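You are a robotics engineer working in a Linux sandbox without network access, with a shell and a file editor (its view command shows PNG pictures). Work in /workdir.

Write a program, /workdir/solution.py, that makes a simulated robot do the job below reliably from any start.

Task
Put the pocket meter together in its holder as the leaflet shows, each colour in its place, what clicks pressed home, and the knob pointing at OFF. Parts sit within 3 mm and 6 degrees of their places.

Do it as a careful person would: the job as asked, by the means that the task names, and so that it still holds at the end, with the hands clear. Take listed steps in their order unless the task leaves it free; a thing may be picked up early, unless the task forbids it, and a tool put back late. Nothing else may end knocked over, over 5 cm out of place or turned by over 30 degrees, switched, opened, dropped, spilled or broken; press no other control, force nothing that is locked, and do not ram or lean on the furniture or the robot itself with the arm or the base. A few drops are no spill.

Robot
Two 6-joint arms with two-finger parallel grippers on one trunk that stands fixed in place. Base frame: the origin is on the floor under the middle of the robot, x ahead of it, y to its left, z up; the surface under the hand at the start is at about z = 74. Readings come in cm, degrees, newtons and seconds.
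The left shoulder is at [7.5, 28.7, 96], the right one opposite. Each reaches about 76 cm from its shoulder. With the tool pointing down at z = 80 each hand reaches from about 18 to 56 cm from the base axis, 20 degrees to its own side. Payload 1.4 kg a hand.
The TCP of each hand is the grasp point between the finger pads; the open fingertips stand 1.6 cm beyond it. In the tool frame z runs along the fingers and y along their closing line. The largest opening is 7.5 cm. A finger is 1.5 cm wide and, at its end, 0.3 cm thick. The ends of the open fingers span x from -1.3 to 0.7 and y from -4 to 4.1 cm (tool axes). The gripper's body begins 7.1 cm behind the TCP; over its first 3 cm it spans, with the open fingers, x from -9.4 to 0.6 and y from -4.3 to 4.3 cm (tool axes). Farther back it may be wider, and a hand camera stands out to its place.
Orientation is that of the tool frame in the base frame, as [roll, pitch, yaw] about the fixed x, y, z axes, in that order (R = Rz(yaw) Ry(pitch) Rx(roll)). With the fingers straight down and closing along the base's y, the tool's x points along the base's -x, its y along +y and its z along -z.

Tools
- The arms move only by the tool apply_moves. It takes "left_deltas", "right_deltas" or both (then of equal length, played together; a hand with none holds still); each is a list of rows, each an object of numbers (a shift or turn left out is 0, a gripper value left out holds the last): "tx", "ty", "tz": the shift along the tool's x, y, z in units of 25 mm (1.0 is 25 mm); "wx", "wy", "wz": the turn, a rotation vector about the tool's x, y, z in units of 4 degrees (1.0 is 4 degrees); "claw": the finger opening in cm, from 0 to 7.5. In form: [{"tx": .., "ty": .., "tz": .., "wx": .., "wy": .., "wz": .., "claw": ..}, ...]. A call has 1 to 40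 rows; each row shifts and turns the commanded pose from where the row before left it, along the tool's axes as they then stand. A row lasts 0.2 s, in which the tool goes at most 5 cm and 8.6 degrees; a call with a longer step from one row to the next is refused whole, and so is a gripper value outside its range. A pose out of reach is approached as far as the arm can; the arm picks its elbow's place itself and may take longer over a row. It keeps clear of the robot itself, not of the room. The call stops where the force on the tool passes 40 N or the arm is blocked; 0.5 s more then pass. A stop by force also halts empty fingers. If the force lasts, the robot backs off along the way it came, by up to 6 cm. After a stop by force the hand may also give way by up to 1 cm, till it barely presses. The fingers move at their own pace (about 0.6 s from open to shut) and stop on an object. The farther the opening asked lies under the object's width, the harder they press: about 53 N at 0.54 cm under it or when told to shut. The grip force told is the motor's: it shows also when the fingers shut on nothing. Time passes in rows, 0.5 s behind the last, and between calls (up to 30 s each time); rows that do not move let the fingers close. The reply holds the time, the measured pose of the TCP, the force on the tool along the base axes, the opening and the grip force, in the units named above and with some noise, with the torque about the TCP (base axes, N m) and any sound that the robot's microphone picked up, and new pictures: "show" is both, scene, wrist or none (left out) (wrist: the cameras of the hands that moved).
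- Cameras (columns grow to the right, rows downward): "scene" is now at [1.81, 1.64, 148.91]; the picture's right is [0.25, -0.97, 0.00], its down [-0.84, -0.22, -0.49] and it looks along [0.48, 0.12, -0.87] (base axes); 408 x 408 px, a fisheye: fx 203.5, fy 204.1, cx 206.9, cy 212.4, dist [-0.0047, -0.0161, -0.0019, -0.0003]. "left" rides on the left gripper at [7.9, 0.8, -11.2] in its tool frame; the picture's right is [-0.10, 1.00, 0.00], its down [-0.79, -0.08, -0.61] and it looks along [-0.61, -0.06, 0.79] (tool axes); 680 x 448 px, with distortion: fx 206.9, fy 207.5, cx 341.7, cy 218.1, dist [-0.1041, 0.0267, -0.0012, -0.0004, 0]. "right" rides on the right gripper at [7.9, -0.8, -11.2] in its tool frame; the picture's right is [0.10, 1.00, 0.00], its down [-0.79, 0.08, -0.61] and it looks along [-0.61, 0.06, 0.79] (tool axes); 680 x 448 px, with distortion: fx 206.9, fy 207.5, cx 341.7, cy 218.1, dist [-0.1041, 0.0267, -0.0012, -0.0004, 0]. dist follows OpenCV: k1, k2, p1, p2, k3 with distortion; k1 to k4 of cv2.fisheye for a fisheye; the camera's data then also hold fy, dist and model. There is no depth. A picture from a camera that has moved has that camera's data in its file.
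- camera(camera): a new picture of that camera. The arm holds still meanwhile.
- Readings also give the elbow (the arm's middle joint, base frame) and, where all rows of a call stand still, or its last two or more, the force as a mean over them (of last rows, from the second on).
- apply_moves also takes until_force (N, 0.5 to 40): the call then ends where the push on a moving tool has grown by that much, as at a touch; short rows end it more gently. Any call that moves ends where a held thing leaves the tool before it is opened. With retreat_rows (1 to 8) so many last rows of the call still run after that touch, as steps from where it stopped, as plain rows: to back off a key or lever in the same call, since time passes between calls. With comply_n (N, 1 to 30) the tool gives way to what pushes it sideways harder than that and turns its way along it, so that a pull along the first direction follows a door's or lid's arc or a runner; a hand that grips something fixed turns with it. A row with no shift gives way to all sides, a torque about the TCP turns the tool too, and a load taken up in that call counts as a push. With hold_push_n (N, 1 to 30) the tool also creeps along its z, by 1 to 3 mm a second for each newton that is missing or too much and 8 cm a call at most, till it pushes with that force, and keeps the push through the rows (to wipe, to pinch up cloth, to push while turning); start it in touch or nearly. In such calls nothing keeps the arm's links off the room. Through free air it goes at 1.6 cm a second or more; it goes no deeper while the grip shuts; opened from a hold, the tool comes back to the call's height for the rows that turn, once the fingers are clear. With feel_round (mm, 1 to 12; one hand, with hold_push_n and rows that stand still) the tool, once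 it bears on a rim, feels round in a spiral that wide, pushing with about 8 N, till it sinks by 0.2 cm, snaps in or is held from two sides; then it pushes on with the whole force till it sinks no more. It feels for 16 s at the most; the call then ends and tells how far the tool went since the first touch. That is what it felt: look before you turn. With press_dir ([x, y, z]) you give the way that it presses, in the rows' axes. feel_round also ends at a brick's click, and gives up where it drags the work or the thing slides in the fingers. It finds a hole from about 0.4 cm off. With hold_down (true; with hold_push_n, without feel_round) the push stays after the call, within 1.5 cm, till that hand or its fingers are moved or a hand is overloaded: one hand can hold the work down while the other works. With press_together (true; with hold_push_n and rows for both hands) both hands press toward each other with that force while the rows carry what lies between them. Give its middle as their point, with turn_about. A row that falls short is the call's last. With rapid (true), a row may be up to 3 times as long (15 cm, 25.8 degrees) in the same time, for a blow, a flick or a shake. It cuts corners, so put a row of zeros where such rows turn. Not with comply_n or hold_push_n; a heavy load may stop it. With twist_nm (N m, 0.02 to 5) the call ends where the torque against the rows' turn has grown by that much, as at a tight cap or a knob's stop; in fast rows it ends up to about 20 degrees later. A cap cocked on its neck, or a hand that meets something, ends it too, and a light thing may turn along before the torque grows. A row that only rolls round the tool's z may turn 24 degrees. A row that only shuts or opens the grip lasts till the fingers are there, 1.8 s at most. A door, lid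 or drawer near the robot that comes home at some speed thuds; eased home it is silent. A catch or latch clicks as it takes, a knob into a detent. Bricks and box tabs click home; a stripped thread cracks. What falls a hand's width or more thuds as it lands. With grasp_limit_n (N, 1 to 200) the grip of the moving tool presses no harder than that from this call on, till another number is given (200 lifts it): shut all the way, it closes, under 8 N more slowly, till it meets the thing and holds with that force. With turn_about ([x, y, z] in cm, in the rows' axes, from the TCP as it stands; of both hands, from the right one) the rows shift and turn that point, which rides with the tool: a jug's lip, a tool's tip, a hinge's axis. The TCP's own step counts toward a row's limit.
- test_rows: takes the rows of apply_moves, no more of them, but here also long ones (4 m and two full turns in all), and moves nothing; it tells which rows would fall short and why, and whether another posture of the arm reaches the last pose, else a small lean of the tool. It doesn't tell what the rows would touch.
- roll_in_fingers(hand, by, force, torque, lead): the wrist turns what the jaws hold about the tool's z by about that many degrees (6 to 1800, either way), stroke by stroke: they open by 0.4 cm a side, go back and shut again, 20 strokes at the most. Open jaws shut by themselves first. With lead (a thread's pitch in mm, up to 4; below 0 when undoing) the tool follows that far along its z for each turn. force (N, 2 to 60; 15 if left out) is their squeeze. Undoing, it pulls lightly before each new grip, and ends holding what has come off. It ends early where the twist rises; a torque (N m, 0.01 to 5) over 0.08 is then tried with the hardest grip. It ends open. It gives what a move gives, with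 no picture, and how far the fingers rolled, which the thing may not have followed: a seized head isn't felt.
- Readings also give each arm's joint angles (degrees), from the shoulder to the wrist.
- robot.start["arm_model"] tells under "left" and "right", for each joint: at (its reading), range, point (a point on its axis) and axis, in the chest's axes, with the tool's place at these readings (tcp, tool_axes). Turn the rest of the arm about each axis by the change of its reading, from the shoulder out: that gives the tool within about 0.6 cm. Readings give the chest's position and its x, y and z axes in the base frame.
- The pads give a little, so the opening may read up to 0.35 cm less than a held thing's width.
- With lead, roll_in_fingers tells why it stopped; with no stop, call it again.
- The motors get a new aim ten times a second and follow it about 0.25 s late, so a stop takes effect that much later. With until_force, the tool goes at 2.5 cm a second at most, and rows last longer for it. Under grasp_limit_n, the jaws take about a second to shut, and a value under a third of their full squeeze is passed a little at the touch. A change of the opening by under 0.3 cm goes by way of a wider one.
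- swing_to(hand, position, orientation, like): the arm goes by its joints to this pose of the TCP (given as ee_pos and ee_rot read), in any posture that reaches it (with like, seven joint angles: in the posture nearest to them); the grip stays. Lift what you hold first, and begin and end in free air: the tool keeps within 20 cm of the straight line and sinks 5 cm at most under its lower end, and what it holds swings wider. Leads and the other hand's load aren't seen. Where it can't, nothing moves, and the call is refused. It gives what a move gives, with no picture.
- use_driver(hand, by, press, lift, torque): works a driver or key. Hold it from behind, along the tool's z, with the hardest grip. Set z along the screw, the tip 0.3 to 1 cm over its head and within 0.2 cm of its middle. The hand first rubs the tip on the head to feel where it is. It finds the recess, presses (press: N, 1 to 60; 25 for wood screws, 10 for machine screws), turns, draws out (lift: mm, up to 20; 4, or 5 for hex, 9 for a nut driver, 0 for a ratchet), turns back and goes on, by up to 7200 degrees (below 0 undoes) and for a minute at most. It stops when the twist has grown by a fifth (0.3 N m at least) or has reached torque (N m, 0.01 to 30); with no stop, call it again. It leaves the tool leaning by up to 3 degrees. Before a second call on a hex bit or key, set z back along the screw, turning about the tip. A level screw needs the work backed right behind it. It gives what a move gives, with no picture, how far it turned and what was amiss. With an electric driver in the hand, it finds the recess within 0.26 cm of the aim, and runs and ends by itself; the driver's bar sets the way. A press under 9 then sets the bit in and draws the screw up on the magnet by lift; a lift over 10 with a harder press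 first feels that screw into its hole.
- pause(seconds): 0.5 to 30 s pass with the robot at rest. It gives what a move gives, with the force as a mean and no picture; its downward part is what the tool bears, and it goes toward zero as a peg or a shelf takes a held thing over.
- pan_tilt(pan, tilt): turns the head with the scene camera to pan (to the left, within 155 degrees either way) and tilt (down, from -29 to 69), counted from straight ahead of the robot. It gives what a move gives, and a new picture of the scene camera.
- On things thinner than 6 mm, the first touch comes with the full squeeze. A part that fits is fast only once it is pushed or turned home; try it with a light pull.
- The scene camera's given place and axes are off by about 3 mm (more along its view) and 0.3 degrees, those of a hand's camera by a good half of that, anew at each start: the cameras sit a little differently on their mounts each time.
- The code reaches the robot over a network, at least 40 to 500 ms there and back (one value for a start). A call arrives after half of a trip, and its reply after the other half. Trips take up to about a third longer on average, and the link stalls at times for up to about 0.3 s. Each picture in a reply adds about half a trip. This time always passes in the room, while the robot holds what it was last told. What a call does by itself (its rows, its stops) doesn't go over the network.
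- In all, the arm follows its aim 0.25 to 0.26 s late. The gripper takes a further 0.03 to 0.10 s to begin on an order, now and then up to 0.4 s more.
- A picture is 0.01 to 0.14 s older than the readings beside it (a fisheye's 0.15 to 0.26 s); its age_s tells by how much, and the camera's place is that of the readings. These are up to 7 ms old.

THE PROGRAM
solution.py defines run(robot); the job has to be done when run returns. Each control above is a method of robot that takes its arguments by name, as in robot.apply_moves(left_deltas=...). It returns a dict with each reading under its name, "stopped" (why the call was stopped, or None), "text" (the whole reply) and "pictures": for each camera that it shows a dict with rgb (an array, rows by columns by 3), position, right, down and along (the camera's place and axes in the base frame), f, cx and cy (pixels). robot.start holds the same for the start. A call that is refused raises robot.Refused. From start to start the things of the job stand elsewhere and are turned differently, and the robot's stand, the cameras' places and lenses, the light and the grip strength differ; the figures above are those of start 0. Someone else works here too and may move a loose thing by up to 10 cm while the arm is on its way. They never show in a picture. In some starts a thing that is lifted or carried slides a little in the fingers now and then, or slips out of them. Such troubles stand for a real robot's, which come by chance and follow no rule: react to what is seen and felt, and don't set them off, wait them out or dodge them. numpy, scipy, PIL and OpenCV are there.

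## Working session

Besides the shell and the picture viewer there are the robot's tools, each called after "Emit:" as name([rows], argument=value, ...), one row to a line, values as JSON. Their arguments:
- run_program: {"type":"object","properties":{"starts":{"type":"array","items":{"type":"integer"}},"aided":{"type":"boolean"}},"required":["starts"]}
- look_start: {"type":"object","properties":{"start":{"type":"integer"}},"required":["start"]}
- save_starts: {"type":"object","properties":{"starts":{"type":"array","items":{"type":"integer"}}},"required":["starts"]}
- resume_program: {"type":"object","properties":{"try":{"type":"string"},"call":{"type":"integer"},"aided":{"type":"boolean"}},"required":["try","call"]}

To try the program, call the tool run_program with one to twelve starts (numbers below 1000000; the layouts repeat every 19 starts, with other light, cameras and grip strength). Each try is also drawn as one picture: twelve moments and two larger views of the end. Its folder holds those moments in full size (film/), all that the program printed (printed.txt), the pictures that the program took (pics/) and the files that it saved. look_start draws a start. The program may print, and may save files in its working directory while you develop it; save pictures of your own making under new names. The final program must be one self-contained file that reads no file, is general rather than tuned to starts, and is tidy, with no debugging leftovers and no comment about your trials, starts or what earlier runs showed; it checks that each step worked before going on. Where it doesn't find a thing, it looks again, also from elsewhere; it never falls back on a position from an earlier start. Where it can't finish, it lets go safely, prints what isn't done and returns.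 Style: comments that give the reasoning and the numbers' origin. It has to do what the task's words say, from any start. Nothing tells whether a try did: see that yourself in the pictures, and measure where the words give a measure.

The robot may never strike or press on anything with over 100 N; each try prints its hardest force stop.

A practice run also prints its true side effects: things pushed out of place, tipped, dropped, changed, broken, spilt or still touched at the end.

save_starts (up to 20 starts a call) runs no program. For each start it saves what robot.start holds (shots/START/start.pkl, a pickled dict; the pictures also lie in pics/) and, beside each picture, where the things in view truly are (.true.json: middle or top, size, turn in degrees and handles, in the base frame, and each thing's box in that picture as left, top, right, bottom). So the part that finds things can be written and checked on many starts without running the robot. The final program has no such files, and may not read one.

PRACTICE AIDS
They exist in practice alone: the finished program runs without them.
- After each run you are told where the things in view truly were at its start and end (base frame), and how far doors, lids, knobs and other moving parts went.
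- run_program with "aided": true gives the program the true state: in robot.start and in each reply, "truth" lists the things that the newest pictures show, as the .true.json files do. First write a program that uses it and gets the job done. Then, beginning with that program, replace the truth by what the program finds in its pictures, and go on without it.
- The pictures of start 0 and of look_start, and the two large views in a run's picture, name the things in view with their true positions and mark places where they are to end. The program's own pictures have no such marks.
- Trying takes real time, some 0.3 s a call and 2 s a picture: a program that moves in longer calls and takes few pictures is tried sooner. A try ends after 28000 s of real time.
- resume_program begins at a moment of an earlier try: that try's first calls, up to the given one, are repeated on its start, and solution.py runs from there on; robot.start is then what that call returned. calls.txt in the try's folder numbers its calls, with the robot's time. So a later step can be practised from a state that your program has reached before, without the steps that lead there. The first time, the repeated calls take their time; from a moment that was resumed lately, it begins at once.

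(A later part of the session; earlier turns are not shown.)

```bash
cd /workdir && cat src/d_vision.py; cat dev/cfg.json; cat dev/harness.py
```

```text
# ---------------------------------------------------------------- pictures

# Brightness and two colour differences; these weigh more, as shade and glare change them less.
CHANNELS = np.array([[0.33, 0.34, 0.33], [0.8, -0.8, 0.0], [-0.4, -0.4, 0.8]], np.float32)
DAMPED = np.array([0.5, 1, 1], np.float32)
ACROSS = np.arange(-3.75, 4, 0.5)       # where, in pixels, an edge's expected profile is sampled


class View:
    """One picture, its lens, and the camera's pose (right, down, along), first as it was read."""

    def __init__(self, picture):
        self.rgb = np.asarray(picture['rgb'], np.float32)
        self.image = self.rgb @ CHANNELS.T
        self.focal = np.array([picture['f'], picture.get('fy', picture['f'])])
        self.centre = np.array([picture['cx'], picture['cy']])
        self.dist = np.asarray(picture['dist'], float)
        self.fisheye = picture['model'] == 'fisheye'
        self.T = np.eye(4)
        self.T[:3, :3] = Rotation.from_matrix(np.c_[picture['right'], picture['down'], picture['along']]).as_matrix()
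        self.T[:3, 3] = picture['position']
        self.riders = []        # (shape, pose in the camera's frame) of what moves with the camera
        self.shade = None

    def riding(self):
        return [(shape, self.T @ T) for shape, T in self.riders]

    def balance(self, bodies, about):
        """Takes out exposure and colour cast, going by what should be seen within 18 cm of a point."""
        steps = np.linspace(-18, 18, 25)
        points = about + np.array([(x, y, 0) for x in steps for y in steps])
        pixels = self.project(points)
        pixels = pixels[self.shows(pixels)]
        if len(pixels) > 40:
            _, colours, which = cast(bodies + self.riding(), self.T[:3, 3], self.rays(pixels))
            bright = (which < len(bodies)) & (np.nan_to_num(colours).min(1) > 75)
            if bright.sum() > 20:
                self.rgb = self.rgb / np.median(self.sample(self.rgb, pixels[None])[0, bright] / colours[bright], axis=0)
                self.rgb = self.rgb.astype(np.float32)
                self.image = self.rgb @ CHANNELS.T

    def bend(self, n):
        x, y = n[..., 0], n[..., 1]
        r2 = x * x + y * y
        if self.fisheye:
            angle = np.arctan(np.sqrt(r2) + 1e-9)
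            return n * (angle * np.polyval([*self.dist[::-1], 1], angle ** 2) / (np.sqrt(r2) + 1e-9))[..., None]
        k1, k2, p1, p2, k3 = self.dist
        scale = 1 + r2 * (k1 + r2 * (k2 + r2 * k3))
        return np.stack([x * scale + 2 * p1 * x * y + p2 * (r2 + 2 * x * x),
                         y * scale + 2 * p2 * x * y + p1 * (r2 + 2 * y * y)], -1)

    def project(self, points):
        local = apply(inv(self.T), points)
        return self.bend(local[..., :2] / np.maximum(local[..., 2:], 0.05)) * self.focal + self.centre

    def rays(self, pixels):
        K = np.array([[self.focal[0], 0, self.centre[0]], [0, self.focal[1], self.centre[1]], [0, 0, 1]])
        pixels = np.asarray(pixels, float).reshape(-1, 1, 2)
        if self.fisheye:
            n = cv2.fisheye.undistortPoints(pixels, K, self.dist)
        else:
            n = cv2.undistortPointsIter(pixels, K, self.dist, None, None, (cv2.TERM_CRITERIA_COUNT, 15, 0))
        rays = np.c_[n.reshape(-1, 2), np.ones(len(n))] @ self.T[:3, :3].T
        return rays / np.linalg.norm(rays, axis=1)[:, None]

    def on_level(self, pixels, z):
        rays = self.rays(pixels)
        return self.T[:3, 3] + rays * ((z - self.T[2, 3]) / rays[:, 2])[:, None]

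    def shows(self, pixels, margin=4):
        """Inside the picture, and not in the hand cameras' far corners, which are smeared."""
        size = np.array(self.rgb.shape[1::-1])
        return ((pixels > margin) & (pixels < size - 1 - margin)).all(-1) \
            & (np.linalg.norm((pixels - self.centre) / self.focal, axis=-1) < 1.45)

    def sample(self, image, pixels):
        """Values at a two-dimensional array of pixels."""
        return cv2.remap(image, pixels.astype(np.float32), None, cv2.INTER_LINEAR, borderMode=cv2.BORDER_REPLICATE)


class Trace:
    """Points on those edges of bodies[index] that a view should show, each with the change of
    colour that is expected across it."""

    def __init__(self, view, bodies, index):
        shape, T = bodies[index]
        eye = view.T[:3, 3]
        a, b, n1, n2 = shape.edges.transpose(1, 0, 2)
        to_eye = apply(inv(T), eye) - a
        front1, front2 = (to_eye * n1).sum(1) > 0, (to_eye * n2).sum(1) > 0
        outline_or_crease = (front1 != front2) | (front1 & ((n1 * n2).sum(1) < 0.8))
        length = np.linalg.norm(b - a, axis=1) * view.focal[0] / np.linalg.norm(to_eye, axis=1)
        ends = np.cumsum(length * outline_or_crease)
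        spacing = max(1.5, np.sqrt(ends[-1]) / 12)      # pixels; big things need no dense trace
        marks = np.arange(spacing / 2, ends[-1], spacing)
        edge = np.searchsorted(ends, marks)
        points = b[edge] + (a - b)[edge] * ((ends[edge] - marks) / length[edge])[:, None]
        world = apply(T, points)
        pixels = view.project(world)
        along = view.project(apply(T, points + 1e-3 * (b - a)[edge])) - pixels
        normal = np.c_[-along[:, 1], along[:, 0]] / (np.linalg.norm(along, axis=1)[:, None] + 1e-12)
        distance = np.linalg.norm(world - eye, axis=1)
        keep = np.flatnonzero(view.shows(pixels))
        keep = keep[cast(bodies, eye, (world[keep] - eye) / distance[keep, None])[0] > distance[keep] - 0.03]
        self.profile = np.zeros((0, len(ACROSS) - 1, 3))
        if len(keep):
            spots = pixels[keep, None] + normal[keep, None] * ACROSS[:, None]
            colours = cast(bodies, eye, view.rays(spots), view.shade)[1].reshape(len(keep), -1, 3)
            self.profile = np.nan_to_num(np.diff(colours @ CHANNELS.T, axis=1))
        clear = np.linalg.norm(self.profile[:, len(ACROSS) // 2 - 1], axis=1) > 12
        keep, self.profile = keep[clear], self.profile[clear]
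        self.view, self.points, self.normal, self.pixels = view, points[keep], normal[keep], pixels[keep]
        self.edge = edge[keep]; self.solid = shape.owner[self.edge]  #DBG

    def respond(self, T, reach):
        """Slides each expected profile across its edge, in half pixels to +-reach. Gives the shifts
        and how strongly the picture answers (1: just as expected)."""
        shifts = np.arange(-2 * reach, 2 * reach + 1) / 2
        self.pixels = self.view.project(apply(T, self.points))
        if not len(self.points):
            return shifts, np.zeros((0, len(shifts)))
        steps = np.arange(ACROSS[0] - reach, ACROSS[-1] + reach + 0.1, 0.5)
        seen = self.view.sample(self.view.image, self.pixels[:, None] + self.normal[:, None] * steps[:, None])
        taps = self.profile * np.exp(-0.5 * ((ACROSS[1:] - 0.25) / 2.0) ** 2)[:, None]

        def slide(change):
            windows = np.lib.stride_tricks.sliding_window_view(change, taps.shape[1], axis=1)
            return gaussian_filter1d(np.einsum('nsck,nkc->ns', windows, taps), 1.0, axis=1, mode='nearest')

        # The same done to the expected profile, blurred as the lens does (about 0.8 px), gives the
        # answer's proper height, and how far neighbouring edges pull its peak aside.
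        ideal = slide(gaussian_filter1d(np.pad(self.profile, ((0, 0), (4, 4), (0, 0))), 1.6, axis=1))
        self.strength = np.sqrt(np.maximum(ideal[:, 4], 1e-6))
        self.pull = 0.5 * peak_between(ideal[:, 3], ideal[:, 4], ideal[:, 5])
        return shifts, slide(np.diff(seen, axis=1)) / self.strength[:, None] ** 2

    def measure(self, T, reach):
        """Finds each edge within reach: sets where it lies along its normal, and its weight."""
        shifts, answer = self.respond(T, reach)
        self.found = self.weight = self.answer = np.zeros(len(answer))
        if not len(answer):
            return
        inner = answer[:, 1:-1]
        peaks = (inner > answer[:, :-2]) & (inner >= answer[:, 2:])
        merit = np.where(peaks, np.minimum(inner, 1.0 + 0.1 * inner) * np.exp(-(shifts[1:-1] / reach) ** 2), 0)
        best, rows = merit.argmax(1) + 1, np.arange(len(answer))
        shift = shifts[best] + 0.5 * peak_between(*(answer[rows, best + k] for k in (-1, 0, 1))) - self.pull
        self.found = (self.pixels * self.normal).sum(1) + shift
        self.answer = np.where(merit.max(1) > 0, answer[rows, best], 0)
        # Edges of under about 30 grey levels (strength 13) count for less; so do weak answers.
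        self.weight = np.clip(self.answer * self.strength / 13, 0, 1) ** 2 * np.clip(self.answer * 3 - 0.45, 0, 1)

    def misses(self, T):
        return self.found - (self.view.project(apply(T, self.points)) * self.normal).sum(1)

    def slopes(self, T, about):
        """Pixels along each normal for a shift (cm) of the body and a turn (degrees) about a point."""
        world = apply(T, self.points)
        pixels = self.view.project(world)
        shift = np.stack([((self.view.project(world + 1e-3 * e) - pixels) * self.normal).sum(1) / 1e-3
                          for e in np.eye(3)], 1)
        return np.c_[shift, np.radians(np.cross(world - about, shift))]

    def score(self, T):
        """The share of the expected edges that the picture shows within about half a pixel."""
        self.measure(T, 2)
        if len(self.points) < 6:
            return 0.0
        weight = np.minimum(self.strength / 20, 1)
        good = np.clip(self.answer * 2, 0, 1) * np.exp(-0.5 * (self.misses(T) / 0.7) ** 2)
        return float(good @ weight / weight.sum())


def peak_between(left, middle, right):
    """The top of a parabola through three values, in steps from the middle one."""
    return np.clip(0.5 * (right - left) / np.maximum(2 * middle - left - right, 1e-9), -1.5, 1.5)


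class Thing:
    """Something of known shape, with its pose and the covariance of that (cm, degrees)."""

    def __init__(self, name, T, sigma=(1e-3,) * 6):
        self.name, self.shape, self.T = name, SHAPES[name], T
        self.spread = np.diag(np.square(sigma))
        if name in ROUND:
            self.spread[5, 5] = 1e-6
        self.score, self.points = 0.0, 0        # how well the last picture showed it, on how many edge points
        self.trust = 0.0                        # how clearly it was found: 0.8 will do, 1.2 is beyond doubt
        self.seated = self.clicked = self.missed = False

    def proof(self):
        """The score, marked down where much of the thing is hidden: a few edges match anywhere.
        From 15 cm a small part shows 35 points or more for each cm of its radius."""
        return self.score * min(1, self.points / (33 * min(self.shape.radius, 1.5))) ** 2


def bodies_of(things):
    return [(thing.shape, thing.T) for thing in things]


def adjust(view, things, scenery, camera=None, rounds=((6, 4), (3, 2, 2))):
    """Fits things to their edges by robust least squares, each held to its pose by its spread, and
    the view too if camera gives a pose and a spread for it. Sets new poses, spreads and scores."""
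    movers = things + [view] * bool(camera)
    priors = [(thing.T, thing.spread) for thing in things] + [camera] * bool(camera)
    stiff = block_diag(*[np.linalg.inv(spread) for _, spread in priors])
    for reaches in rounds:
        bodies = bodies_of(things + scenery) + view.riding()
        traces = [Trace(view, bodies, i) for i in range(len(things))]
        for reach in reaches:
            for trace, thing in zip(traces, things):
                trace.measure(thing.T, reach)
            J = block_diag(*[trace.slopes(thing.T, thing.T[:3, 3]) for trace, thing in zip(traces, things)])
            if camera:
                J = np.c_[J, -np.vstack([trace.slopes(thing.T, view.T[:3, 3]) for trace, thing in zip(traces, things)])]
            miss = np.concatenate([trace.misses(thing.T) for trace, thing in zip(traces, things)])
            weight = np.concatenate([trace.weight for trace in traces])
            off = np.concatenate([gap(mover.T, T) for mover, (T, _) in zip(movers, priors)])
            step = np.zeros(len(off))
            for width in np.geomspace(reach, max(0.4, reach / 6), 6):
                # Neighbouring points err together, so each counts as if it were good to 0.6 px only.
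                w = weight / (1 + ((miss - J @ step) / width) ** 2) ** 2 / 0.6 ** 2
                information = J.T @ (J * w[:, None]) + stiff
                step = np.linalg.solve(information, J.T @ (w * miss) - stiff @ off)
            for mover, own in zip(movers, step.reshape(-1, 6)):
                mover.T = nudge(mover.T, own)
    spread = np.linalg.inv(information)
    for i, mover in enumerate(movers):
        mover.spread = spread[6 * i:6 * i + 6, 6 * i:6 * i + 6]
    for trace, thing in zip(traces, things):
        thing.score, thing.points = trace.score(thing.T), len(trace.points)


def misfit(view, bodies, around):
    """How badly the bodies' colours match the picture, over a grid that covers some points."""
    pixels = view.project(around)
    steps = [np.linspace(low, high, 50) for low, high in zip(pixels.min(0), pixels.max(0))]
    pixels = np.stack(np.meshgrid(*steps), -1).reshape(-1, 2)
    colours = cast(bodies + view.riding(), view.T[:3, 3], view.rays(pixels))[1] @ CHANNELS.T
    apart = np.linalg.norm((view.sample(view.image, pixels[None])[0] - colours) * DAMPED, axis=1)
    return np.nansum(np.minimum(apart, 80) * view.shows(pixels))


def hunt(view, known, shape, turns, centre, reach):
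    """Looks within reach of a point for spots that the shape, turned in one of the given ways,
    explains better than the known bodies do. Gives (merit, pose), best first; the pose is only
    known up to a shift along the line of sight."""
    eye = view.T[:3, 3]
    distance = norm(centre - eye)
    cell = max(0.8 * distance / view.focal[0], shape.radius / 22)
    half = int((shape.radius + shape.size[2] * 0.5) / cell) + 3
    span = int(reach / cell)
    steps = cell * np.arange(-span - half, span + half + 1)
    grid = centre + np.stack(np.meshgrid(steps, steps, [0], indexing='ij'), -1)[:, :, 0]
    rays = (grid - eye) / np.linalg.norm(grid - eye, axis=-1, keepdims=True)
    pixels = view.project(grid)
    depth, expected, _ = cast(known + view.riding(), eye, rays.reshape(-1, 3))
    depth = depth.reshape(grid.shape[:2])
    usable = view.shows(pixels) & (depth > 0.6 * np.linalg.norm(grid - eye, axis=-1))
    if shape.size[2] < 10:      # only tall things show against the unknown room
        usable &= np.isfinite(depth)
    seen, expected = view.sample(view.rgb, pixels), np.nan_to_num(expected, nan=128).reshape(grid.shape)
    if shape.radius < 4:
        # Shade and glare are what a small thing's surroundings have in common; hidden spots vote both ways.
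        light = np.where(usable[..., None], 100 * seen / (expected + 1), 100 + 50 * (-1) ** np.arange(len(grid))[:, None])
        seen = seen * 100 / cv2.medianBlur(light.clip(55, 160).astype(np.uint8), 4 * half + 1)
    seen = seen @ CHANNELS.T * DAMPED
    unexplained = np.linalg.norm(seen - expected @ CHANNELS.T * DAMPED, axis=-1)
    palette = np.unique([s.colour * shade for s in shape.solids for shade in (1, 0.6)], axis=0) @ CHANNELS.T * DAMPED
    apart = np.linalg.norm(seen - palette[:, None, None], axis=-1)
    gains = ((unexplained - apart) / (unexplained + apart + 6) * usable).astype(np.float32)     # 6: the grain
    promise = cv2.blur(np.maximum(gains.max(0), 0), (max(2, int(shape.size[:2].min() / cell)),) * 2)

    # The shape looks about the same all over a tile that is a third of the distance wide.
    found = []
    tiles = np.array_split(np.arange(half, half + 2 * span + 1), int(6 * reach / distance) + 1)
    for rows, columns in ((r, c) for r in tiles for c in tiles):
        if promise[np.ix_(rows, columns)].max() < 0.12:
            continue
        i, j = rows[len(rows) // 2], columns[len(columns) // 2]
        window = np.s_[rows[0] - half:rows[-1] + half + 1, columns[0] - half:columns[-1] + half + 1]
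        patch = rays[i - half:i + half + 1, j - half:j + half + 1]
        for turn in turns:
            colours = cast([(shape, pose(grid[i, j]) @ turn @ pose(-shape.middle))], eye, patch.reshape(-1, 3))[1]
            inside = np.isfinite(colours[:, 0]).reshape(patch.shape[:2]).astype(np.float32)
            nearest = np.linalg.norm(np.nan_to_num(colours) @ CHANNELS.T * DAMPED - palette[:, None], axis=-1).argmin(0)
            masks = {k: inside * (nearest == k).reshape(inside.shape) for k in np.unique(nearest[inside.ravel() > 0])}
            # Each colour should gain where the shape has it, and lose just outside the outline.
            outside = 1 - cv2.dilate(inside, np.ones((3, 3)))
            rims = {k: cv2.blur(mask, (7, 7)) * outside for k, mask in masks.items()}
            rim_size = sum(rim.sum() for rim in rims.values())
            merit = sum(cv2.matchTemplate(gains[k][window], masks[k] / inside.sum() - 0.6 * rims[k] / rim_size, cv2.TM_CCORR)
                        for k in masks)
            for a, b in np.argwhere((merit >= cv2.dilate(merit, np.ones((7, 7)))) & (merit > 0.2)):
                found.append((float(merit[a, b]), pose(grid[rows[a], columns[b]]) @ turn @ pose(-shape.middle)))
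    return sorted(found, key=lambda entry: -entry[0])
{}


# ---------------------------------------------------------------- development harness
import os, pickle, time, json, sys, traceback
np.set_printoptions(suppress=True, linewidth=220, precision=2)
cv2.setNumThreads(1)
class Rec:
    """Counts and records the calls."""
    def __init__(s, robot, n=0):
        s.robot, s.start, s.Refused, s.n, s.t = robot, robot.start, robot.Refused, n, 0
        s.f = open('calls.pkl', 'wb'); s.dump('start', {}, robot.start)
    def dump(s, name, kw, r):
        r = dict(r)
        if r.get('pictures'): r['pictures'] = {c: {k: v for k, v in p.items() if k != 'rgb'} for c, p in r['pictures'].items()}
        pickle.dump((s.n, name, kw, r), s.f); s.f.flush()
    def __getattr__(s, name):
        if name.startswith('_'): raise AttributeError(name)
        def call(**kw):
            if s.n > globals().get('CFG', {}).get('maxcalls', 640): raise RuntimeError('too many calls')
            try: r = getattr(s.robot, name)(**kw)
            except s.Refused as e:
                log('REFUSED', name, e); raise
            s.n += 1; s.t = r.get('t', s.t); s.dump(name, kw, r)
            if r.get('stopped'): log('STOPPED', r['stopped'])
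            extra = {k: r[k] for k in r if k not in s.start and 'joints allow' not in k and 'mean force' not in k and k != 'stops so far'}
            if extra and name not in ('test_rows', 'camera'): log('EXTRA', extra)
            return r
        return call
REC = None
def log(*a):
    with open('log.txt', 'a') as f:
        print(f'[{REC.n} {REC.t:.0f}s cpu{time.process_time():.0f}]' if REC else '', *[round(x, 2) if isinstance(x, float) else x for x in a], file=f)
def start_number(): return int(os.getcwd().split('start')[-1].split('_')[0])
```

```bash
cd /workdir && cat src/e_arm.py
```

```text
# ---------------------------------------------------------------- the arms
# Six joints: shoulder pan and lift, elbow, wrist pitch, yaw and roll. Lengths and ranges are those
# of robot.start['arm_model'], but the elbow is kept 14 degrees short of stretched.

LIMITS = np.array([(-148, 173), (-88, 118), (28, 175), (-88, 88), (2, 178), (-118, 118)], float)
UPPER_ARM, FOREARM, BEND = 26.4, np.hypot(24.5, 6.0), np.arctan2(6.0, 24.5)
WRIST_TO_TOOL = pose((0, 0, 0), (0, 90, 0)) @ pose((4.4, 0, 16.63))

# Measured on the arms, for each joint. A motor stays where it is while its command lies within
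# FRICTION (degrees) of SAG from it. Once it slides, it comes to rest SCATTER from where it should.
FRICTION = np.array([0.4, 1.55, 0.9, 0.7, 0.75, 0.7])
SAG = np.array([0, -0.27, -0.25, 0.15, 0, 0])
SCATTER = np.array([0.1, 0.15, 0.3, 0.2, 0.1, 0.1])
PLAY = np.array([0.2, 0, 0, 0, 0, 0])       # how far a motor may stray without taking its link along
TRAILING = np.array([0, 0, 0, 0.7, 0.7, 0.7])       # rows of its speed that it trails beyond the common delay
STIFFNESS = np.array([140, 140, 140, 17.5, 17.5, 17.5])     # N cm a degree
LIFT, PITCH, YAW, ROLL = 1, 3, 4, 5
ONLY_LIFT, DOWN = np.eye(6)[LIFT], -np.eye(3)[2]

# What sets the true hand apart from its readings: the motors' zeros (6), a shift of the whole arm
# (3), and a rest that holds only near the posture where it was seen (6).
REST = np.array([0.15, 0.15, 0.15, 0.3, 0.3, 0.3])
ERROR_SIZES = np.r_[np.full(6, 2.0), np.full(3, 1.0), REST]


def shoulder(sign):
    return np.array([6.0, 30.0 * sign, 96.0])


def forward(sign, q):
    pitch = q[1] + q[2] - 90 + q[3]
    a, b, c = np.radians(q[1]), np.radians(q[1] + q[2]) - BEND, np.radians(pitch)
    out = 2 + UPPER_ARM * np.sin(a) + FOREARM * np.sin(b) + 7.4 * np.cos(c)
    up = UPPER_ARM * np.cos(a) + FOREARM * np.cos(b) - 7.4 * np.sin(c)
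    return (flat(*shoulder(sign), -sign * q[0]) @ pose((out, 0, up), (0, pitch, 0))
            @ flat(0, 0, 0, sign * (q[4] - 90)) @ pose(turn=(-sign * q[5], 0, 0)) @ WRIST_TO_TOOL)


def inverse(sign, T):
    """The joint angles for a pose of the tool; beyond reach the elbow comes out stretched."""
    wrist = T @ inv(WRIST_TO_TOOL)
    x, y, z = wrist[:3, 3] - shoulder(sign)
    pan = np.degrees(np.arctan2(y, x))
    M = flat(0, 0, 0, -pan) @ wrist
    pitch, yaw, roll = np.arctan2(-M[2, 0], M[0, 0]), np.arcsin(np.clip(M[1, 0], -1, 1)), np.arctan2(-M[1, 2], M[1, 1])
    out, up = np.hypot(x, y) - 2 - 7.4 * np.cos(pitch), z + 7.4 * np.sin(pitch)
    fold = np.arccos(np.clip((out ** 2 + up ** 2 - UPPER_ARM ** 2 - FOREARM ** 2) / (2 * UPPER_ARM * FOREARM), -1, 1))
    lift = np.arctan2(out, up) - np.arctan2(FOREARM * np.sin(fold), UPPER_ARM + FOREARM * np.cos(fold))
    return np.r_[-sign * pan, np.degrees([lift, fold + BEND, pitch + np.pi / 2 - lift - fold - BEND,
                                         np.pi / 2 + sign * yaw, -sign * roll])]


def slopes(function, x):
    """How a pose changes with each of the numbers that it depends on."""
    T = function(x)
    return np.array([gap(function(x + 0.01 * e), T) / 0.01 for e in np.eye(len(x))]).T


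def hand(xyz, yaw=0.0, lean=0.0):
    """A pose of the tool: fingers down, tips leaning out towards yaw, the camera on the other side."""
    return flat(*xyz, yaw) @ pose(turn=(0, 180 - lean, 0))


def hand_bodies(width):
    return [(SHAPES[side], flat(0, side * width / 2, 0)) for side in SIDES] + [(SHAPES['palm'], np.eye(4))]


def raised(T, by):
    return flat(0, 0, by) @ T


def eased(count):
    """Shares of a way, for a move that starts and ends gently."""
    s = np.arange(1, count + 1) / count
    return s - 0.6 * np.sin(2 * np.pi * s) / (2 * np.pi)


class Interrupted(Exception):
    """A move did not go as commanded."""


class Dropped(Interrupted):
    """The load has left the fingers."""


class Arm:
    """One arm. Poses that go in and out are true ones, as far as its camera has taught it."""

    def __init__(self, robot, side):
        self.robot, self.side, self.sign = robot, side, 1 if side == 'left' else -1
        self.errors, self.spread = np.zeros(15), np.diag(ERROR_SIZES ** 2)
        self.sag, self.drag = SAG.copy(), np.zeros(6)       # drag: friction beyond what was expected
        self.angles = np.delete(robot.start[side + '_joint angles'], 2)
        self.held = self.grip = None    # the thing in the fingers, and its pose in the tool's frame
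        self.snapped = False            # whether the last thing heard was a part clicking home
        self.astray = False             # whether a move has stopped or fallen short since the last swing
        self.take(robot.start)
        self.aim, self.seen_at = forward(self.sign, self.motors), self.angles
        self.mount = self.find_mount(View(robot.start['pictures'][side]))

    def find_mount(self, view):
        """The camera's pose in the tool's frame, corrected by where the fingers show."""
        view.T = inv(self.aim) @ view.T
        fingers = [Thing(side, flat(0, side * self.width / 2, 0)) for side in SIDES]
        backdrop = Thing('table', pose((0, 0, 12), (180, 0, 0)))
        adjust(view, fingers, [Thing('palm', np.eye(4)), backdrop], (view.T, 0.2 ** 2 * np.eye(6)))
        log('mount', self.side, view.T[:3, 3], mean_score(fingers))  #DBG
        return view.T

    def bodies(self):
        """Hand and load in the tool's frame."""
        return hand_bodies(self.width) + ([(self.held.shape, self.grip)] if self.held else [])

    # ---- readings and true poses

    def take(self, reply):
        """Notes a reply. The joint angles are rounded to 0.1 degrees, so the tool's place refines them."""
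        self.listen(reply)
        q = np.delete(reply[self.side + '_joint angles'], 2)
        weighted = 5 * slopes(lambda q: forward(self.sign, q), q)[:3]
        miss = 5 * (reply[self.side + '_ee_pos'] - forward(self.sign, q)[:3, 3])
        self.motors = q + np.linalg.solve(weighted.T @ weighted + np.eye(6), weighted.T @ miss)
        self.angles = np.clip(self.angles, self.motors - PLAY, self.motors + PLAY)
        self.width = reply[self.side + '_gripper_width']
        self.reply = reply  #DBG

    def listen(self, reply):
        for sound in re.findall('snap|pop', reply.get('heard', '')):
            self.snapped = sound == 'snap'

    def fade(self, q):
        return np.exp(-0.5 * (norm(q - self.seen_at) / 20) ** 2)

    def place(self, q=None, errors=None):
        """The tool's true pose, now or at other joint angles."""
        errors = self.errors if errors is None else errors
        q = self.angles if q is None else q
        return nudge(pose(errors[6:9]) @ forward(self.sign, q + errors[:6]), errors[9:] * self.fade(q))

    def load(self):
        return self.place() @ self.grip

    def joints(self, T):
        """The joint angles at which the tool truly has the pose T."""
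        T = pose(-self.errors[6:9]) @ T
        rest = self.errors[9:] * self.fade(inverse(self.sign, T) - self.errors[:6])
        return inverse(self.sign, nudge(T, -rest)) - self.errors[:6]

    def room(self, T):
        """Degrees left to the nearest joint limit. None are left where camera or gripper would come near
        the space that the robot keeps free round its stand (x < 19, z < 87 as read) and shoulder (10 cm)."""
        q = self.joints(T)
        points = apply(forward(self.sign, q), [self.mount[:3, 3], (-9.4, 4.3, -7.1), (-9.4, -4.3, -7.1)])
        free = ((points[:, 0] > 20.5) | (points[:, 2] > 88.2)) & (np.linalg.norm(points - shoulder(self.sign), axis=1) > 13)
        return min((q - LIMITS[:, 0]).min(), (LIMITS[:, 1] - q).min()) if free.all() else -5.0

    def picture(self):
        """A picture, the camera's expected pose and its covariance: the first half of a Kalman step."""
        reply = self.robot.camera(camera=self.side)
        self.listen(reply)
        view = View(reply['pictures'][self.side])
        keep = np.r_[np.ones(9), np.full(6, self.fade(self.angles))]
        self.errors, self.spread = self.errors * keep, self.spread * np.outer(keep, keep)
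        self.spread[9:, 9:] += np.diag(REST ** 2 * (1.1 - keep[9:] ** 2))
        self.seen_at = self.angles
        self.effect = slopes(lambda errors: self.place(errors=errors) @ self.mount, self.errors)
        view.T, view.spread = self.place() @ self.mount, self.effect @ self.spread @ self.effect.T
        view.riders = [(shape, inv(self.mount) @ T) for shape, T in self.bodies()]
        return view

    def learn(self, view):
        """The second half: takes in where the picture puts the camera."""
        expected = self.effect @ self.spread @ self.effect.T
        gain = self.spread @ self.effect.T @ np.linalg.inv(expected)
        for _ in range(2):
            self.errors = self.errors + gain @ gap(view.T, self.place() @ self.mount)
        self.spread = self.spread - gain @ (expected - view.spread) @ gain.T

    # ---- moving

    def send(self, commands, claw=None, **options):
        """Commands the motors through angles, one set a row, or more rows where a step is too long."""
        rows, aims = [], []
        commands = [np.r_[q[:PITCH], np.clip(q, *LIMITS.T)[PITCH:]] for q in commands]
        for aim in [forward(self.sign, q) for q in commands] or [self.aim]:
            step = gap(aim, self.aim)
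            count = int(max(norm(step[:3]) / 4.8, norm(step[3:]) / 8.3)) + 1
            for _ in range(count):
                local = np.r_[step[:3] @ self.aim[:3, :3] / 2.5, step[3:] @ self.aim[:3, :3] / 4] / count
                rows.append(dict(zip(('tx', 'ty', 'tz', 'wx', 'wy', 'wz'), map(float, local.round(6)))))
                self.aim = nudge(self.aim, step / count)
                aims.append(self.aim)
        if claw is not None:
            rows[0]['claw'] = float(np.clip(claw, 0, 7.5))
        for first in range(0, len(rows), 40):
            reply = self.robot.apply_moves(**{self.side + '_deltas': rows[first:first + 40]}, **options)
            self.take(reply)
            if reply['stopped']:
                self.aim, self.astray = forward(self.sign, self.motors), True       # a stop sets the command to about the reading
                raise (Dropped if 'left the tool' in reply['stopped'] else Interrupted)(reply['stopped'])
            short = re.search(r'out of reach.*?row (\d+)', reply['text'])
            if short:       # the call has ended at that row, and its command stands
                self.aim, self.astray = aims[first + int(short[1]) - 1], True
                raise Interrupted('a pose was out of reach')

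    def swing(self, T):
        """Through free air by the robot's own planner. This also tells the command anew, which rows
        can't: they are steps, and their errors add up by some millimetres in a hundred calls."""
        self.sag = SAG.copy() if self.astray else self.sag
        q = self.joints(T) + self.sag
        aim = forward(self.sign, q)
        angles = Rotation.from_matrix(aim[:3, :3]).as_euler('xyz', degrees=True)
        self.take(self.robot.swing_to(hand=self.side, position=aim[:3, 3].tolist(), orientation=angles.tolist(),
                                      like=np.insert(q, 2, 0).tolist()))
        self.aim, self.astray = aim, False

    def friction(self):
        """The shoulder's friction grows with the load that it bears."""
        return FRICTION + self.drag + 0.96 * (np.sin(np.radians(self.motors[LIFT])) - 0.7) * ONLY_LIFT

    def follow(self, path, free=True, **options):
        """Takes the joints through a list of angles. One that is to turn is commanded ahead by its
        friction. The others get the command at which friction holds them best, and so do all at the
        end of a move through free air; what that move is missed by is made good in later ones."""
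        before, sense, commands = self.angles, np.zeros(6), []
        for last, q in zip([before] + path + path[-1:], path + path[-1:] * 2):
            sense = np.clip(sense + (q - last) / 0.05, -1, 1)
            commands.append(q + self.sag + sense * self.friction() + TRAILING * (q - last))
        self.send(commands + [q + self.sag] * free, **options)
        self.angles = np.where(np.abs(sense) == 1, self.motors, self.angles)
        miss = q - self.angles
        log('    follow', self.side, len(commands), 'step', q - before, 'miss', miss, 'sag', self.sag, 'drag', self.drag)  #DBG
        if free and np.abs(miss).max() < 2.5:       # a greater miss is no matter of friction
            stuck = (np.ptp([before] + path, axis=0) < 1.5) & (np.abs(self.angles - before) < 0.05)     # it lacked more than it shows
            lack = np.clip(miss + stuck * sense * SCATTER, -0.8, 0.8) * (np.abs(sense) == 1)
            self.sag = np.clip(self.sag + 0.2 * lack, SAG - 1.3, SAG + 1.3)
            self.drag = np.clip(self.drag + 0.12 * lack * sense, -0.6 * FRICTION, FRICTION)

    def line(self, start, end, pace):
        """Joint angles along a straight way, at most `pace` cm a row. The hand turns about the
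        upright in the sense that the wrist's range allows, so that a level load stays level.
        Where that turn would swing the wrist out of reach, the way bows inwards or upwards."""
        q0, q1 = self.joints(start), self.joints(end)
        between = [forward(self.sign, q0 + s * (q1 - q0)) for s in np.linspace(0, 1, 7)]
        yaw = sum(yaw_of(b @ inv(a)) for a, b in zip(between, between[1:]))
        yaw += wrap(yaw_of(end @ inv(start)) - yaw)
        step = gap(nudge(end, np.array([0, 0, 0, 0, 0, -yaw])), start)
        count = int(1.6 * max(norm(step[:3]) / pace, np.hypot(norm(step[3:]), yaw) / (2 * pace))) + 1
        inwards = (shoulder(self.sign) - start[:3, 3]) * (1, 1, 0)
        bows = [size * way for size in (0, 2, 4, 7, 10) for way in (inwards / norm(inwards), -DOWN)]
        for bow in bows * int(abs(yaw) > 10) + bows[:1]:
            poses = [nudge(nudge(start, s * step), np.r_[bow * np.sin(np.pi * s), 0, 0, s * yaw]) for s in eased(count)]
            if min(map(self.room, poses)) > min(2, self.room(start) - 0.5, self.room(end) - 0.5):
                break
        return [self.joints(T) for T in poses]

    def through(self, poses, pace=4.0, **options):
        """Straight from pose to pose. A joint that would turn by less than it scatters is left alone."""
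        q = self.angles
        path = [q for a, b in zip([self.place()] + poses, poses) for q in self.line(a, b, pace)]
        needed = np.ptp([q] + path, axis=0) > 1.5 * SCATTER
        self.follow([np.where(needed, angles, q) for angles in path], **options)

    def turns_to(self, T, frame, heading):
        """The turns of shoulder and wrist that bring a frame on the tool to T's place and, if it is
        off by more than `heading` degrees, to its yaw. The elbow, which scatters most, has no part."""
        q = self.angles
        J, miss = slopes(lambda q: self.place(q) @ frame, q), gap(T, self.place() @ frame)
        rows, joints = [0, 1, 2, 5], [LIFT, PITCH, YAW, ROLL]
        count = 4 if abs(miss[5]) > heading else 3
        turns = np.zeros(6)
        turns[joints[:count]] = np.linalg.solve(J[np.ix_(rows[:count], joints[:count])], miss[rows[:count]])
        return turns, np.abs(turns) * np.linalg.norm(J[:3], axis=0)

    def trim(self, T, frame, within, heading, rise=np.inf):
        """Pulses single joints, each till what it can put right is under `within` cm (the shoulder:
        under `rise`). The others stay put meanwhile. Tells whether anything had to move."""
        for count in range(10):
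            turns, shifts = self.turns_to(T, frame, heading)
            limits = np.array([np.inf, rise, np.inf, within, within, 0]) * (1 + 0.1 * count)
            log('   trim', turns, shifts)  #DBG
            if not (shifts > limits).any():
                break
            self.follow([self.angles + turns * (shifts > limits)])
        return count > 0

    def push(self, about, force):
        """How far beyond the angles `about` the motors must be commanded to push with a force."""
        return force @ slopes(self.place, about)[:3] / np.radians(1) / STIFFNESS

    def sink(self, T, entry, force):
        """Lowers the load to T and pushes lightly. Till the load is past `entry` the shoulder turns alone,
        which can't scatter it sideways; then the wrist keeps its way straight. Gives the angles at T."""
        q = self.angles
        J = slopes(lambda q: self.place(q) @ self.grip, q)[:3]
        inside = q + ONLY_LIFT * (T[2, 3] + max(entry - 0.15, 0) - self.load()[2, 3]) / J[2, LIFT]
        home = inside.copy()
        home[[LIFT, PITCH]] += np.linalg.lstsq(J[:, [LIFT, PITCH]], gap(T, self.place(inside) @ self.grip)[:3], rcond=None)[0]
        stops = [q, inside, home, home + self.push(home, force * DOWN) * ONLY_LIFT]
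        self.follow([q for a, b in zip(stops, stops[1:]) for q in np.linspace(a, b, int(abs(b - a)[LIFT] / 0.3) + 2)[1:]], False)
        return home

    def press(self, about, force):
        push, start = self.push(about, force), inverse(self.sign, self.aim)
        end = about + self.sag + push + np.clip(push / 0.1, -1, 1) * self.friction()
        with contextlib.suppress(Interrupted):      # the jolt of a part that shoots home may stop the call
            self.send(list(np.linspace(start, end, 5)[1:]) + [end] * 2)

    def ease(self):
        """Takes a push off but for what friction holds, some 4 N: the least pull would undo a click."""
        self.send([self.angles + self.sag])

    def claw(self, width, **options):
        self.send([], width, **options)
```

```bash
cd /workdir && cat src/f_bench.py
```

```text
# ---------------------------------------------------------------- what lies where

LYING = (0.3, 0.3, 0.02, 0.3, 0.3, 10)                  # doubt about a new pose on a known support
LEANING = (0.3, 0.3, 0.1, 2.5, 2.5, 10)                 # and on an uneven one
CREEP = np.diag(np.square((0.01, 0.01, 0.001, 0.01, 0.01, 0.1)))       # added between two pictures


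class Failure(Exception):
    """A step can't be done."""


def upright_turns(name):
    period = 15 if name in ROUND else 180 if name in TWO_WAY else 360
    return [flat(0, 0, 0, yaw) for yaw in range(0, period, 15)]


def heights(bodies, points, sense=1):
    """The top of the bodies over points, or (sense -1) their underside; infinite beside them."""
    eye = np.r_[points.mean(0)[:2], TABLE + sense * 3000]
    rays = np.c_[points[:, :2], np.full(len(points), TABLE)] - eye
    rays /= np.linalg.norm(rays, axis=1)[:, None]
    return eye[2] + rays[:, 2] * cast(bodies, eye, rays)[0]


def underside(shape, T):
    steps = np.arange(-shape.radius, shape.radius, max(0.15, shape.radius / 25))
    points = apply(T, shape.middle) + np.stack(np.meshgrid(steps, steps, [0]), -1).reshape(-1, 3)
    points[:, 2] = heights([(shape, T)], points, -1)
    return points[np.isfinite(points[:, 2])]


def lift_to_rest(shape, T, bodies):
    """By how much a shape must rise to rest on the bodies; it takes the lowest place within 2 mm."""
    points = underside(shape, T)
    return min((heights(bodies, points + (x, y, 0)).clip(TABLE) - points[:, 2]).max()
               for x in (-0.2, 0, 0.2) for y in (-0.2, 0, 0.2))


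def tip_to_rest(shape, T, bodies):
    """A pose tipped as weight tips the shape on the bodies: till it lies on that facet of their
    convex hull which is under its middle."""
    points, middle = underside(shape, T), apply(T, shape.middle)
    points[:, 2] = heights(bodies, points).clip(TABLE) - points[:, 2]
    facets = ConvexHull(np.vstack([points, np.r_[middle[:2], points[:, 2].min() - 1]])).equations
    facets = facets[facets[:, 2] > 0.5]
    normal = facets[np.argmax((facets[:, :2] @ middle[:2] + facets[:, 3]) / facets[:, 2]), :3]
    return pose(middle, np.degrees(np.cross(normal, DOWN))) @ pose(-middle) @ T


class Bench:
    """The things on the table. Its frame is the base frame as the scene camera places the holder."""

    def __init__(self):
        self.things = {'table': Thing('table', flat(40, 0, TABLE))}

    def __getitem__(self, name):
        return self.things[name]

    def but(self, *names):
        return [thing for name, thing in self.things.items() if name not in names and not thing.missed]

    def find_furniture(self, view, name, centre, reach):
        """Holder, parts boards and leaflet stand on the table and roughly face the robot."""
        shape, others = SHAPES[name], self.but(name)
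        turns = [flat(0, 0, 0, yaw) for yaw in range(-30, 31, 6)]
        for merit, T in hunt(view, bodies_of(others), shape, turns, np.r_[centre[:2], TABLE + shape.middle[2]], reach)[:1]:
            thing = Thing(name, T, (1, 1, 1e-3, 1e-3, 1e-3, 5))
            adjust(view, [thing], others, rounds=((4, 3), (2, 2)))
            log('furniture', name, merit, thing.score, thing.T[:3, 3], yaw_of(thing.T))  #DBG
            if thing.score > 0.4:
                # The scene camera is good to some 3 mm and a degree between neighbouring things.
                thing.spread = np.diag(np.square((0.3, 0.3, 1e-3, 1e-3, 1e-3, 1.5)))
                self.things[name] = thing

    def furnish(self, view):
        """Enters the furniture that a picture of the scene camera shows; tells whether that is all."""
        view.balance(bodies_of(self.but()), np.array([40, 20, TABLE]))
        if 'holder' not in self.things:
            self.find_furniture(view, 'holder', np.array([45, 8]), 22)
        if 'holder' in self.things:
            holder = self['holder']
            holder.spread, self['table'].T = 1e-6 * np.eye(6), holder.T
            # The parts boards lie to the holder's right and left, and the leaflet stands behind it.
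            for name, side, reach in (('mat', (-3, -17, 0), 12), ('tray', (-3, 17, 0), 12), ('leaflet', (29, 4, 0), 20)):
                if name not in self.things:
                    self.find_furniture(view, name, apply(holder.T, side), reach)
        return all(name in self.things for name in FURNITURE + ('leaflet',))

    def trust(self, name):
        return self[name].trust if name in self.things and not self[name].missed else 0.0

    def seated(self, name):
        return name in self.things and self[name].seated

    def clearance(self, points):
        """How far some points keep from all things, at least."""
        return min((apply(inv(thing.T), points) @ thing.shape.hull[:, :3].T + thing.shape.hull[:, 3]).max(1).min()
                   for thing in self.things.values())

    def loose(self):
        return [thing for thing in self.but() if thing.name in ON_MAT + ON_TRAY and not thing.seated]

    def set_down(self, view, name, T, tipping=False):
        """Moves a pose along the line of sight until the part rests on what stands fast."""
        shape = SHAPES[name]
        fast = bodies_of(self.but(name, *[thing.name for thing in self.loose()]))
        T = tip_to_rest(shape, T, fast) if tipping else T
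        for _ in range(3):
            sight = apply(T, shape.middle) - view.T[:3, 3]
            T = pose(sight * lift_to_rest(shape, T, fast) / sight[2]) @ T
        return T

    def recall(self, view, name):
        """Whether a part that was given up for lost shows at its last place after all."""
        if name not in self.things:
            return False
        thing = Thing(name, self[name].T, (0.2, 0.2, 0.05, 1, 1, 5))
        adjust(view, [thing], self.but(name), rounds=((5, 3), (2, 2)))
        log('recall', name, thing.score, thing.points, gap(thing.T, self[name].T))  #DBG
        if thing.proof() > 0.6:
            thing.trust, self.things[name] = 1.0, thing
        return thing.proof() > 0.6

    def find(self, view, name, centre, reach):
        """Searches a picture for a part within reach of a point on the table, and enters it."""
        shape, others = SHAPES[name], self.but(name)
        loose = bodies_of([thing for thing in self.loose() if thing.name != name])
        home = self['tray' if name in ON_TRAY else 'mat']
        found = []
        for merit, T in hunt(view, bodies_of(others), shape, upright_turns(name), np.r_[centre[:2], home.T[2, 3] + 0.8 + shape.middle[2]], reach):
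            # Off its own parts board a find has to be twice as clear.
            at_home = (np.abs(apply(inv(home.T), T[:3, 3])) < home.shape.size / 2)[:2].all()
            found.append((merit if at_home else merit / 2, T))
        tried = []
        for merit, T in sorted(found, key=lambda entry: -entry[0])[:20]:
            if len(tried) == 5 or merit < 0.55 * max([m for m, _ in tried], default=0):
                break
            T = self.set_down(view, name, T)
            sight = apply(T, shape.middle) - view.T[:3, 3]
            if cast(loose, view.T[:3, 3], sight[None] / norm(sight))[2][0] < 0 \
                    and all(norm(gap(T, t.T)[:2]) > 0.6 or abs(gap(T, t.T)[5]) > 25 for _, t in tried):
                tried.append((merit, Thing(name, T, LYING)))
                # Half a step between two turns puts the ends of a long part some 10 px off.
                adjust(view, [tried[-1][1]], others, rounds=((12, 8),) * (name in ON_TRAY) + ((4, 3), (2, 2)))
        if not tried:
            log('find', name, 'nothing')  #DBG
            return False
        merit, best = max(tried, key=lambda entry: entry[1].proof() + entry[0])
        best = self.settle(view, best)
        log('find', name, 'merit', merit, 'score', best.score, best.points, best.T[:3, 3], yaw_of(best.T), tilt_of(best.T), np.round([(m, t.score) for m, t in tried], 2).tolist())  #DBG
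        best.trust = best.proof() + merit
        if best.proof() < 0.5 or best.trust < max(0.8, self.trust(name)):
            return False
        self.things[name] = best
        return True

    def settle(self, view, best):
        """Tries whether a part leans on something, or lies the other way round."""
        name, others, thing = best.name, self.but(best.name), best
        if name == 'knob' and best.points > 60 and best.score < 0.65:
            best = thing = self.toppled(view, best)
        if name in ON_MAT and name not in FUSES and best.points > 60 and (best.score < 0.7 or tilt_of(best.T) > 3):
            for reaches in ((6, 4), (4, 3), (3, 2)):
                thing = Thing(name, self.set_down(view, name, thing.T, tipping=True), LEANING)
                adjust(view, [thing], others, rounds=(reaches,))
            log('  tipped', name, best.score, thing.score, tilt_of(thing.T), rotvec(thing.T @ flat(0, 0, 0, -yaw_of(thing.T))), apply(thing.T, thing.shape.middle))  #DBG
            if thing.score > best.score + (0.1 if tilt_of(best.T) < 3 else -0.1):
                best = thing
        if name not in ROUND + TWO_WAY:
            flipped = best.T @ flat(*2 * best.shape.middle[:2], 0, 180)
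            around = apply(best.T, best.shape.points)
            if misfit(view, bodies_of(others) + [(best.shape, flipped)], around) < misfit(view, bodies_of(others + [best]), around):
                best = Thing(name, flipped, LYING if tilt_of(flipped) < 3 else LEANING)
                adjust(view, [best], others, rounds=((4, 3), (2, 2)))
        return best

    def toppled(self, view, knob):
        """Outside its ring the knob may tip any way from its stem onto its skirt, which is by 30 degrees."""
        others, tried = self.but('knob'), []
        turns = [flat(0, 0, 0, way) @ pose(turn=(0, 30, 0)) @ flat(0, 0, 0, yaw) for way in range(0, 360, 30) for yaw in range(0, 360, 15)]
        for _, T in hunt(view, bodies_of(others), knob.shape, turns, apply(knob.T, knob.shape.middle), 0.8):
            if len(tried) < 10 and all(norm(gap(T, thing.T)[3:]) > 20 for thing in tried):
                tried.append(Thing('knob', self.set_down(view, 'knob', T), (0.3, 0.3, 0.15, 8, 8, 10)))
                adjust(view, tried[-1:], others, rounds=((6, 4), (4, 3), (2, 2)))
        log('  toppled', [(round(t.score, 2), round(tilt_of(t.T))) for t in tried])  #DBG
        return max([thing for thing in tried if thing.score > knob.score + 0.1], key=lambda thing: thing.score, default=knob)

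    def align(self, view):
        """Coarse: moves the view so that the furniture appears where it stands."""
        best, start = (-1, view.T), view.T
        for name in sorted(FURNITURE, key=lambda name: norm(self[name].T[:3, 3] - start[:3, 3]))[:2]:
            view.T, thing = start, self[name]
            for _, T in hunt(view, bodies_of([self['table']]), thing.shape, [flat(0, 0, 0, yaw_of(thing.T) + a) for a in range(-12, 13, 4)],
                             apply(thing.T, thing.shape.middle), 7)[:1]:
                view.T = thing.T @ inv(T) @ start
                copies = [Thing(name, self[name].T, (0.2, 0.2, 1e-3, 1e-3, 1e-3, 1)) for name in FURNITURE]
                adjust(view, copies, self.but(*FURNITURE), (view.T, np.diag(np.square((2, 2, 2, 4, 4, 4)))), ((12, 8), (5, 3)))
                best = max(best, (mean_score(copies), view.T), key=lambda entry: entry[0])
        view.T = best[1]

    def look(self, arm, push=0):
        """Takes a picture with a hand's camera and corrects the arm and the things in view. A push
        bends the arm by about 0.25 mm a newton, which it must not learn."""
        view = arm.picture()
        view.T, spread = camera = raised(view.T, 0.025 * push), view.spread + bool(push) * np.diag(np.square(2 * REST))
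        view.balance(bodies_of(self.but()), apply(arm.place(), (0, 0, 4)) * (1, 1, 0) + (0, 0, TABLE))
        near = [thing for thing in self.but('table', 'leaflet')
                if norm(thing.T[:3, 3] - view.T[:3, 3]) < 24 + 2 * thing.shape.radius]
        # How far the picture may lie from what is expected, in pixels at 20 cm.
        doubt = view.focal[0] * np.sqrt(np.trace(spread[:3, :3]) / 400 + np.radians(1) ** 2 * np.trace(spread[3:, 3:]))
        fits = []
        for coarse in (doubt > 10, doubt <= 10):
            view.T, copies = camera[0], [copy.copy(thing) for thing in near]
            for thing in copies:
                thing.spread = thing.spread + CREEP * (thing.name != 'holder')
            if coarse:
                self.align(view)
            adjust(view, copies, self.but(*[thing.name for thing in near]), camera,
                   ((9, 6), (4, 3), (2, 2)) if doubt > 3 else ((5, 3), (2, 2)))
            fits.append((mean_score([thing for thing in copies if thing.name in FURNITURE or thing.seated]), view.T, view.spread, copies))
            log('look', arm.side, 'doubt', doubt, 'score', fits[-1][0], 'off', gap(view.T @ inv(arm.mount), camera[0] @ inv(arm.mount)), {t.name: (round(t.score, 2), t.points) for t in copies if t.score < 0.55 and t.points > 9})  #DBG
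            if fits[-1][0] > 0.62:      # a right fit shows three quarters of the edges or so
                break
        score, view.T, view.spread, copies = max(fits, key=lambda fit: fit[0])
        if score < 0.4:
            return None
        self.things.update({thing.name: thing for thing in copies})
        if not push:
            arm.learn(view)
        for thing in copies:
            if thing.name in ('mat', 'tray') and thing.points > 80 and thing.score < 0.55:
                self.review_support(view, thing)
        self.review(view, [thing for thing in copies if thing.name not in FURNITURE], arm.place()[:3, 3])
        return view

    def review_support(self, view, old):
        """A parts board's edge is easily taken for a neighbour's that runs along a centimetre away."""
        fits = [Thing(old.name, old.T @ pose((x, y, 0)), (0.4, 0.4, 1e-3, 1e-3, 1e-3, 2))
                for x, y in ((0, 0), (0.8, 0), (-0.8, 0), (0, 0.8), (0, -0.8))]
        for thing in fits:
            adjust(view, [thing], self.but(old.name), rounds=((6, 4), (2, 2)))
        best = max(fits, key=lambda thing: thing.score)
        log('support', old.name, old.score, old.points, best.score, best.points, gap(best.T, old.T)[[0, 1, 5]], 'MOVED' * (best.score > max(0.6, old.score + 0.15)))  #DBG
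        if best.score > max(0.6, old.score + 0.15):
            old.T, old.spread = best.T, best.spread + 100 * CREEP

    def review(self, view, things, tcp):
        """Looks for parts that are not where they were: first nudged, then moved by up to 11 cm.
        Under the fingers' shade white looks like grey, so there a part stays unless it shows elsewhere."""
        for old in things:
            if old.score > 0.5 or old.points < max(25, 15 * old.shape.radius):       # a sliver tells nothing
                continue
            if old.seated:
                thing = Thing(old.name, old.T, (0.1, 0.1, 0.2, 2, 2, 2))
                adjust(view, [thing], self.but(old.name), rounds=((5, 3), (2, 2)))
                log('review seated', old.name, old.score, thing.score, gap(thing.T, old.T))  #DBG
                if thing.score > max(0.5, old.score + 0.15):
                    old.T, old.spread = thing.T, thing.spread
                continue
            thing = Thing(old.name, old.T, LYING if tilt_of(old.T) < 3 else LEANING)
            adjust(view, [thing], self.but(old.name), rounds=((7, 4), (3, 2)))
            thing = self.settle(view, thing)
            log('review', old.name, old.score, thing.score, gap(thing.T, old.T))  #DBG
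            if thing.score > max(0.55, old.score + 0.1):
                thing.trust, self.things[old.name] = old.trust, thing
            elif old.score < 0.33:
                old.missed = True
                self.find(view, old.name, old.T[:3, 3], 11)
                old.missed = norm(apply(old.T, old.shape.middle) - tcp) > 4

    def fit_near_hand(self, view, name, T, sigma):
        """Measures a part that may lie in the hand's shadow, which takes about half of the light."""
        fits = [Thing(name, T, sigma), Thing(name, T, sigma)]
        for thing, view.shade in zip(fits, (lambda points: 0.45, None)):
            adjust(view, [thing], self.but(name), rounds=((5, 3), (2, 2)))
        return fits[0] if fits[0].score > fits[1].score + 0.1 else fits[1]

    def fit_load(self, view, arm, sigma):
        """Measures the held part against the camera, with a doubt `sigma` along level axes: x along
        the pads, y across them and z upright. Gives it as a thing in the tool's frame."""
        tool, riders = view.T @ inv(arm.mount), view.riders
        thing = Thing(arm.held.name, tool @ arm.grip)
        level = np.c_[np.cross(tool[:3, 1], DOWN), tool[:3, 1], DOWN]
        axes = block_diag(level, level)
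        thing.spread = axes @ np.diag(np.square(sigma)) @ axes.T
        view.riders = riders[:3]
        # The fingers leave a quarter to a half of the light between them; 3 cm away all is back.
        darkest = min(0.2 + 0.07 * arm.width, 0.45)
        view.shade = lambda points: np.interp(apply(inv(tool), points)[:, 0], (0, 1, 3), (darkest, 0.58, 1))
        adjust(view, [thing], self.but(), rounds=((6, 4), (3, 2), (2,)) if max(sigma) > 3 else ((3, 2), (2,)))
        view.riders, view.shade, thing.T = riders, None, inv(tool) @ thing.T
        return thing


def mean_score(things):
    return sum(thing.score * thing.points for thing in things) / max(sum(thing.points for thing in things), 30)
```

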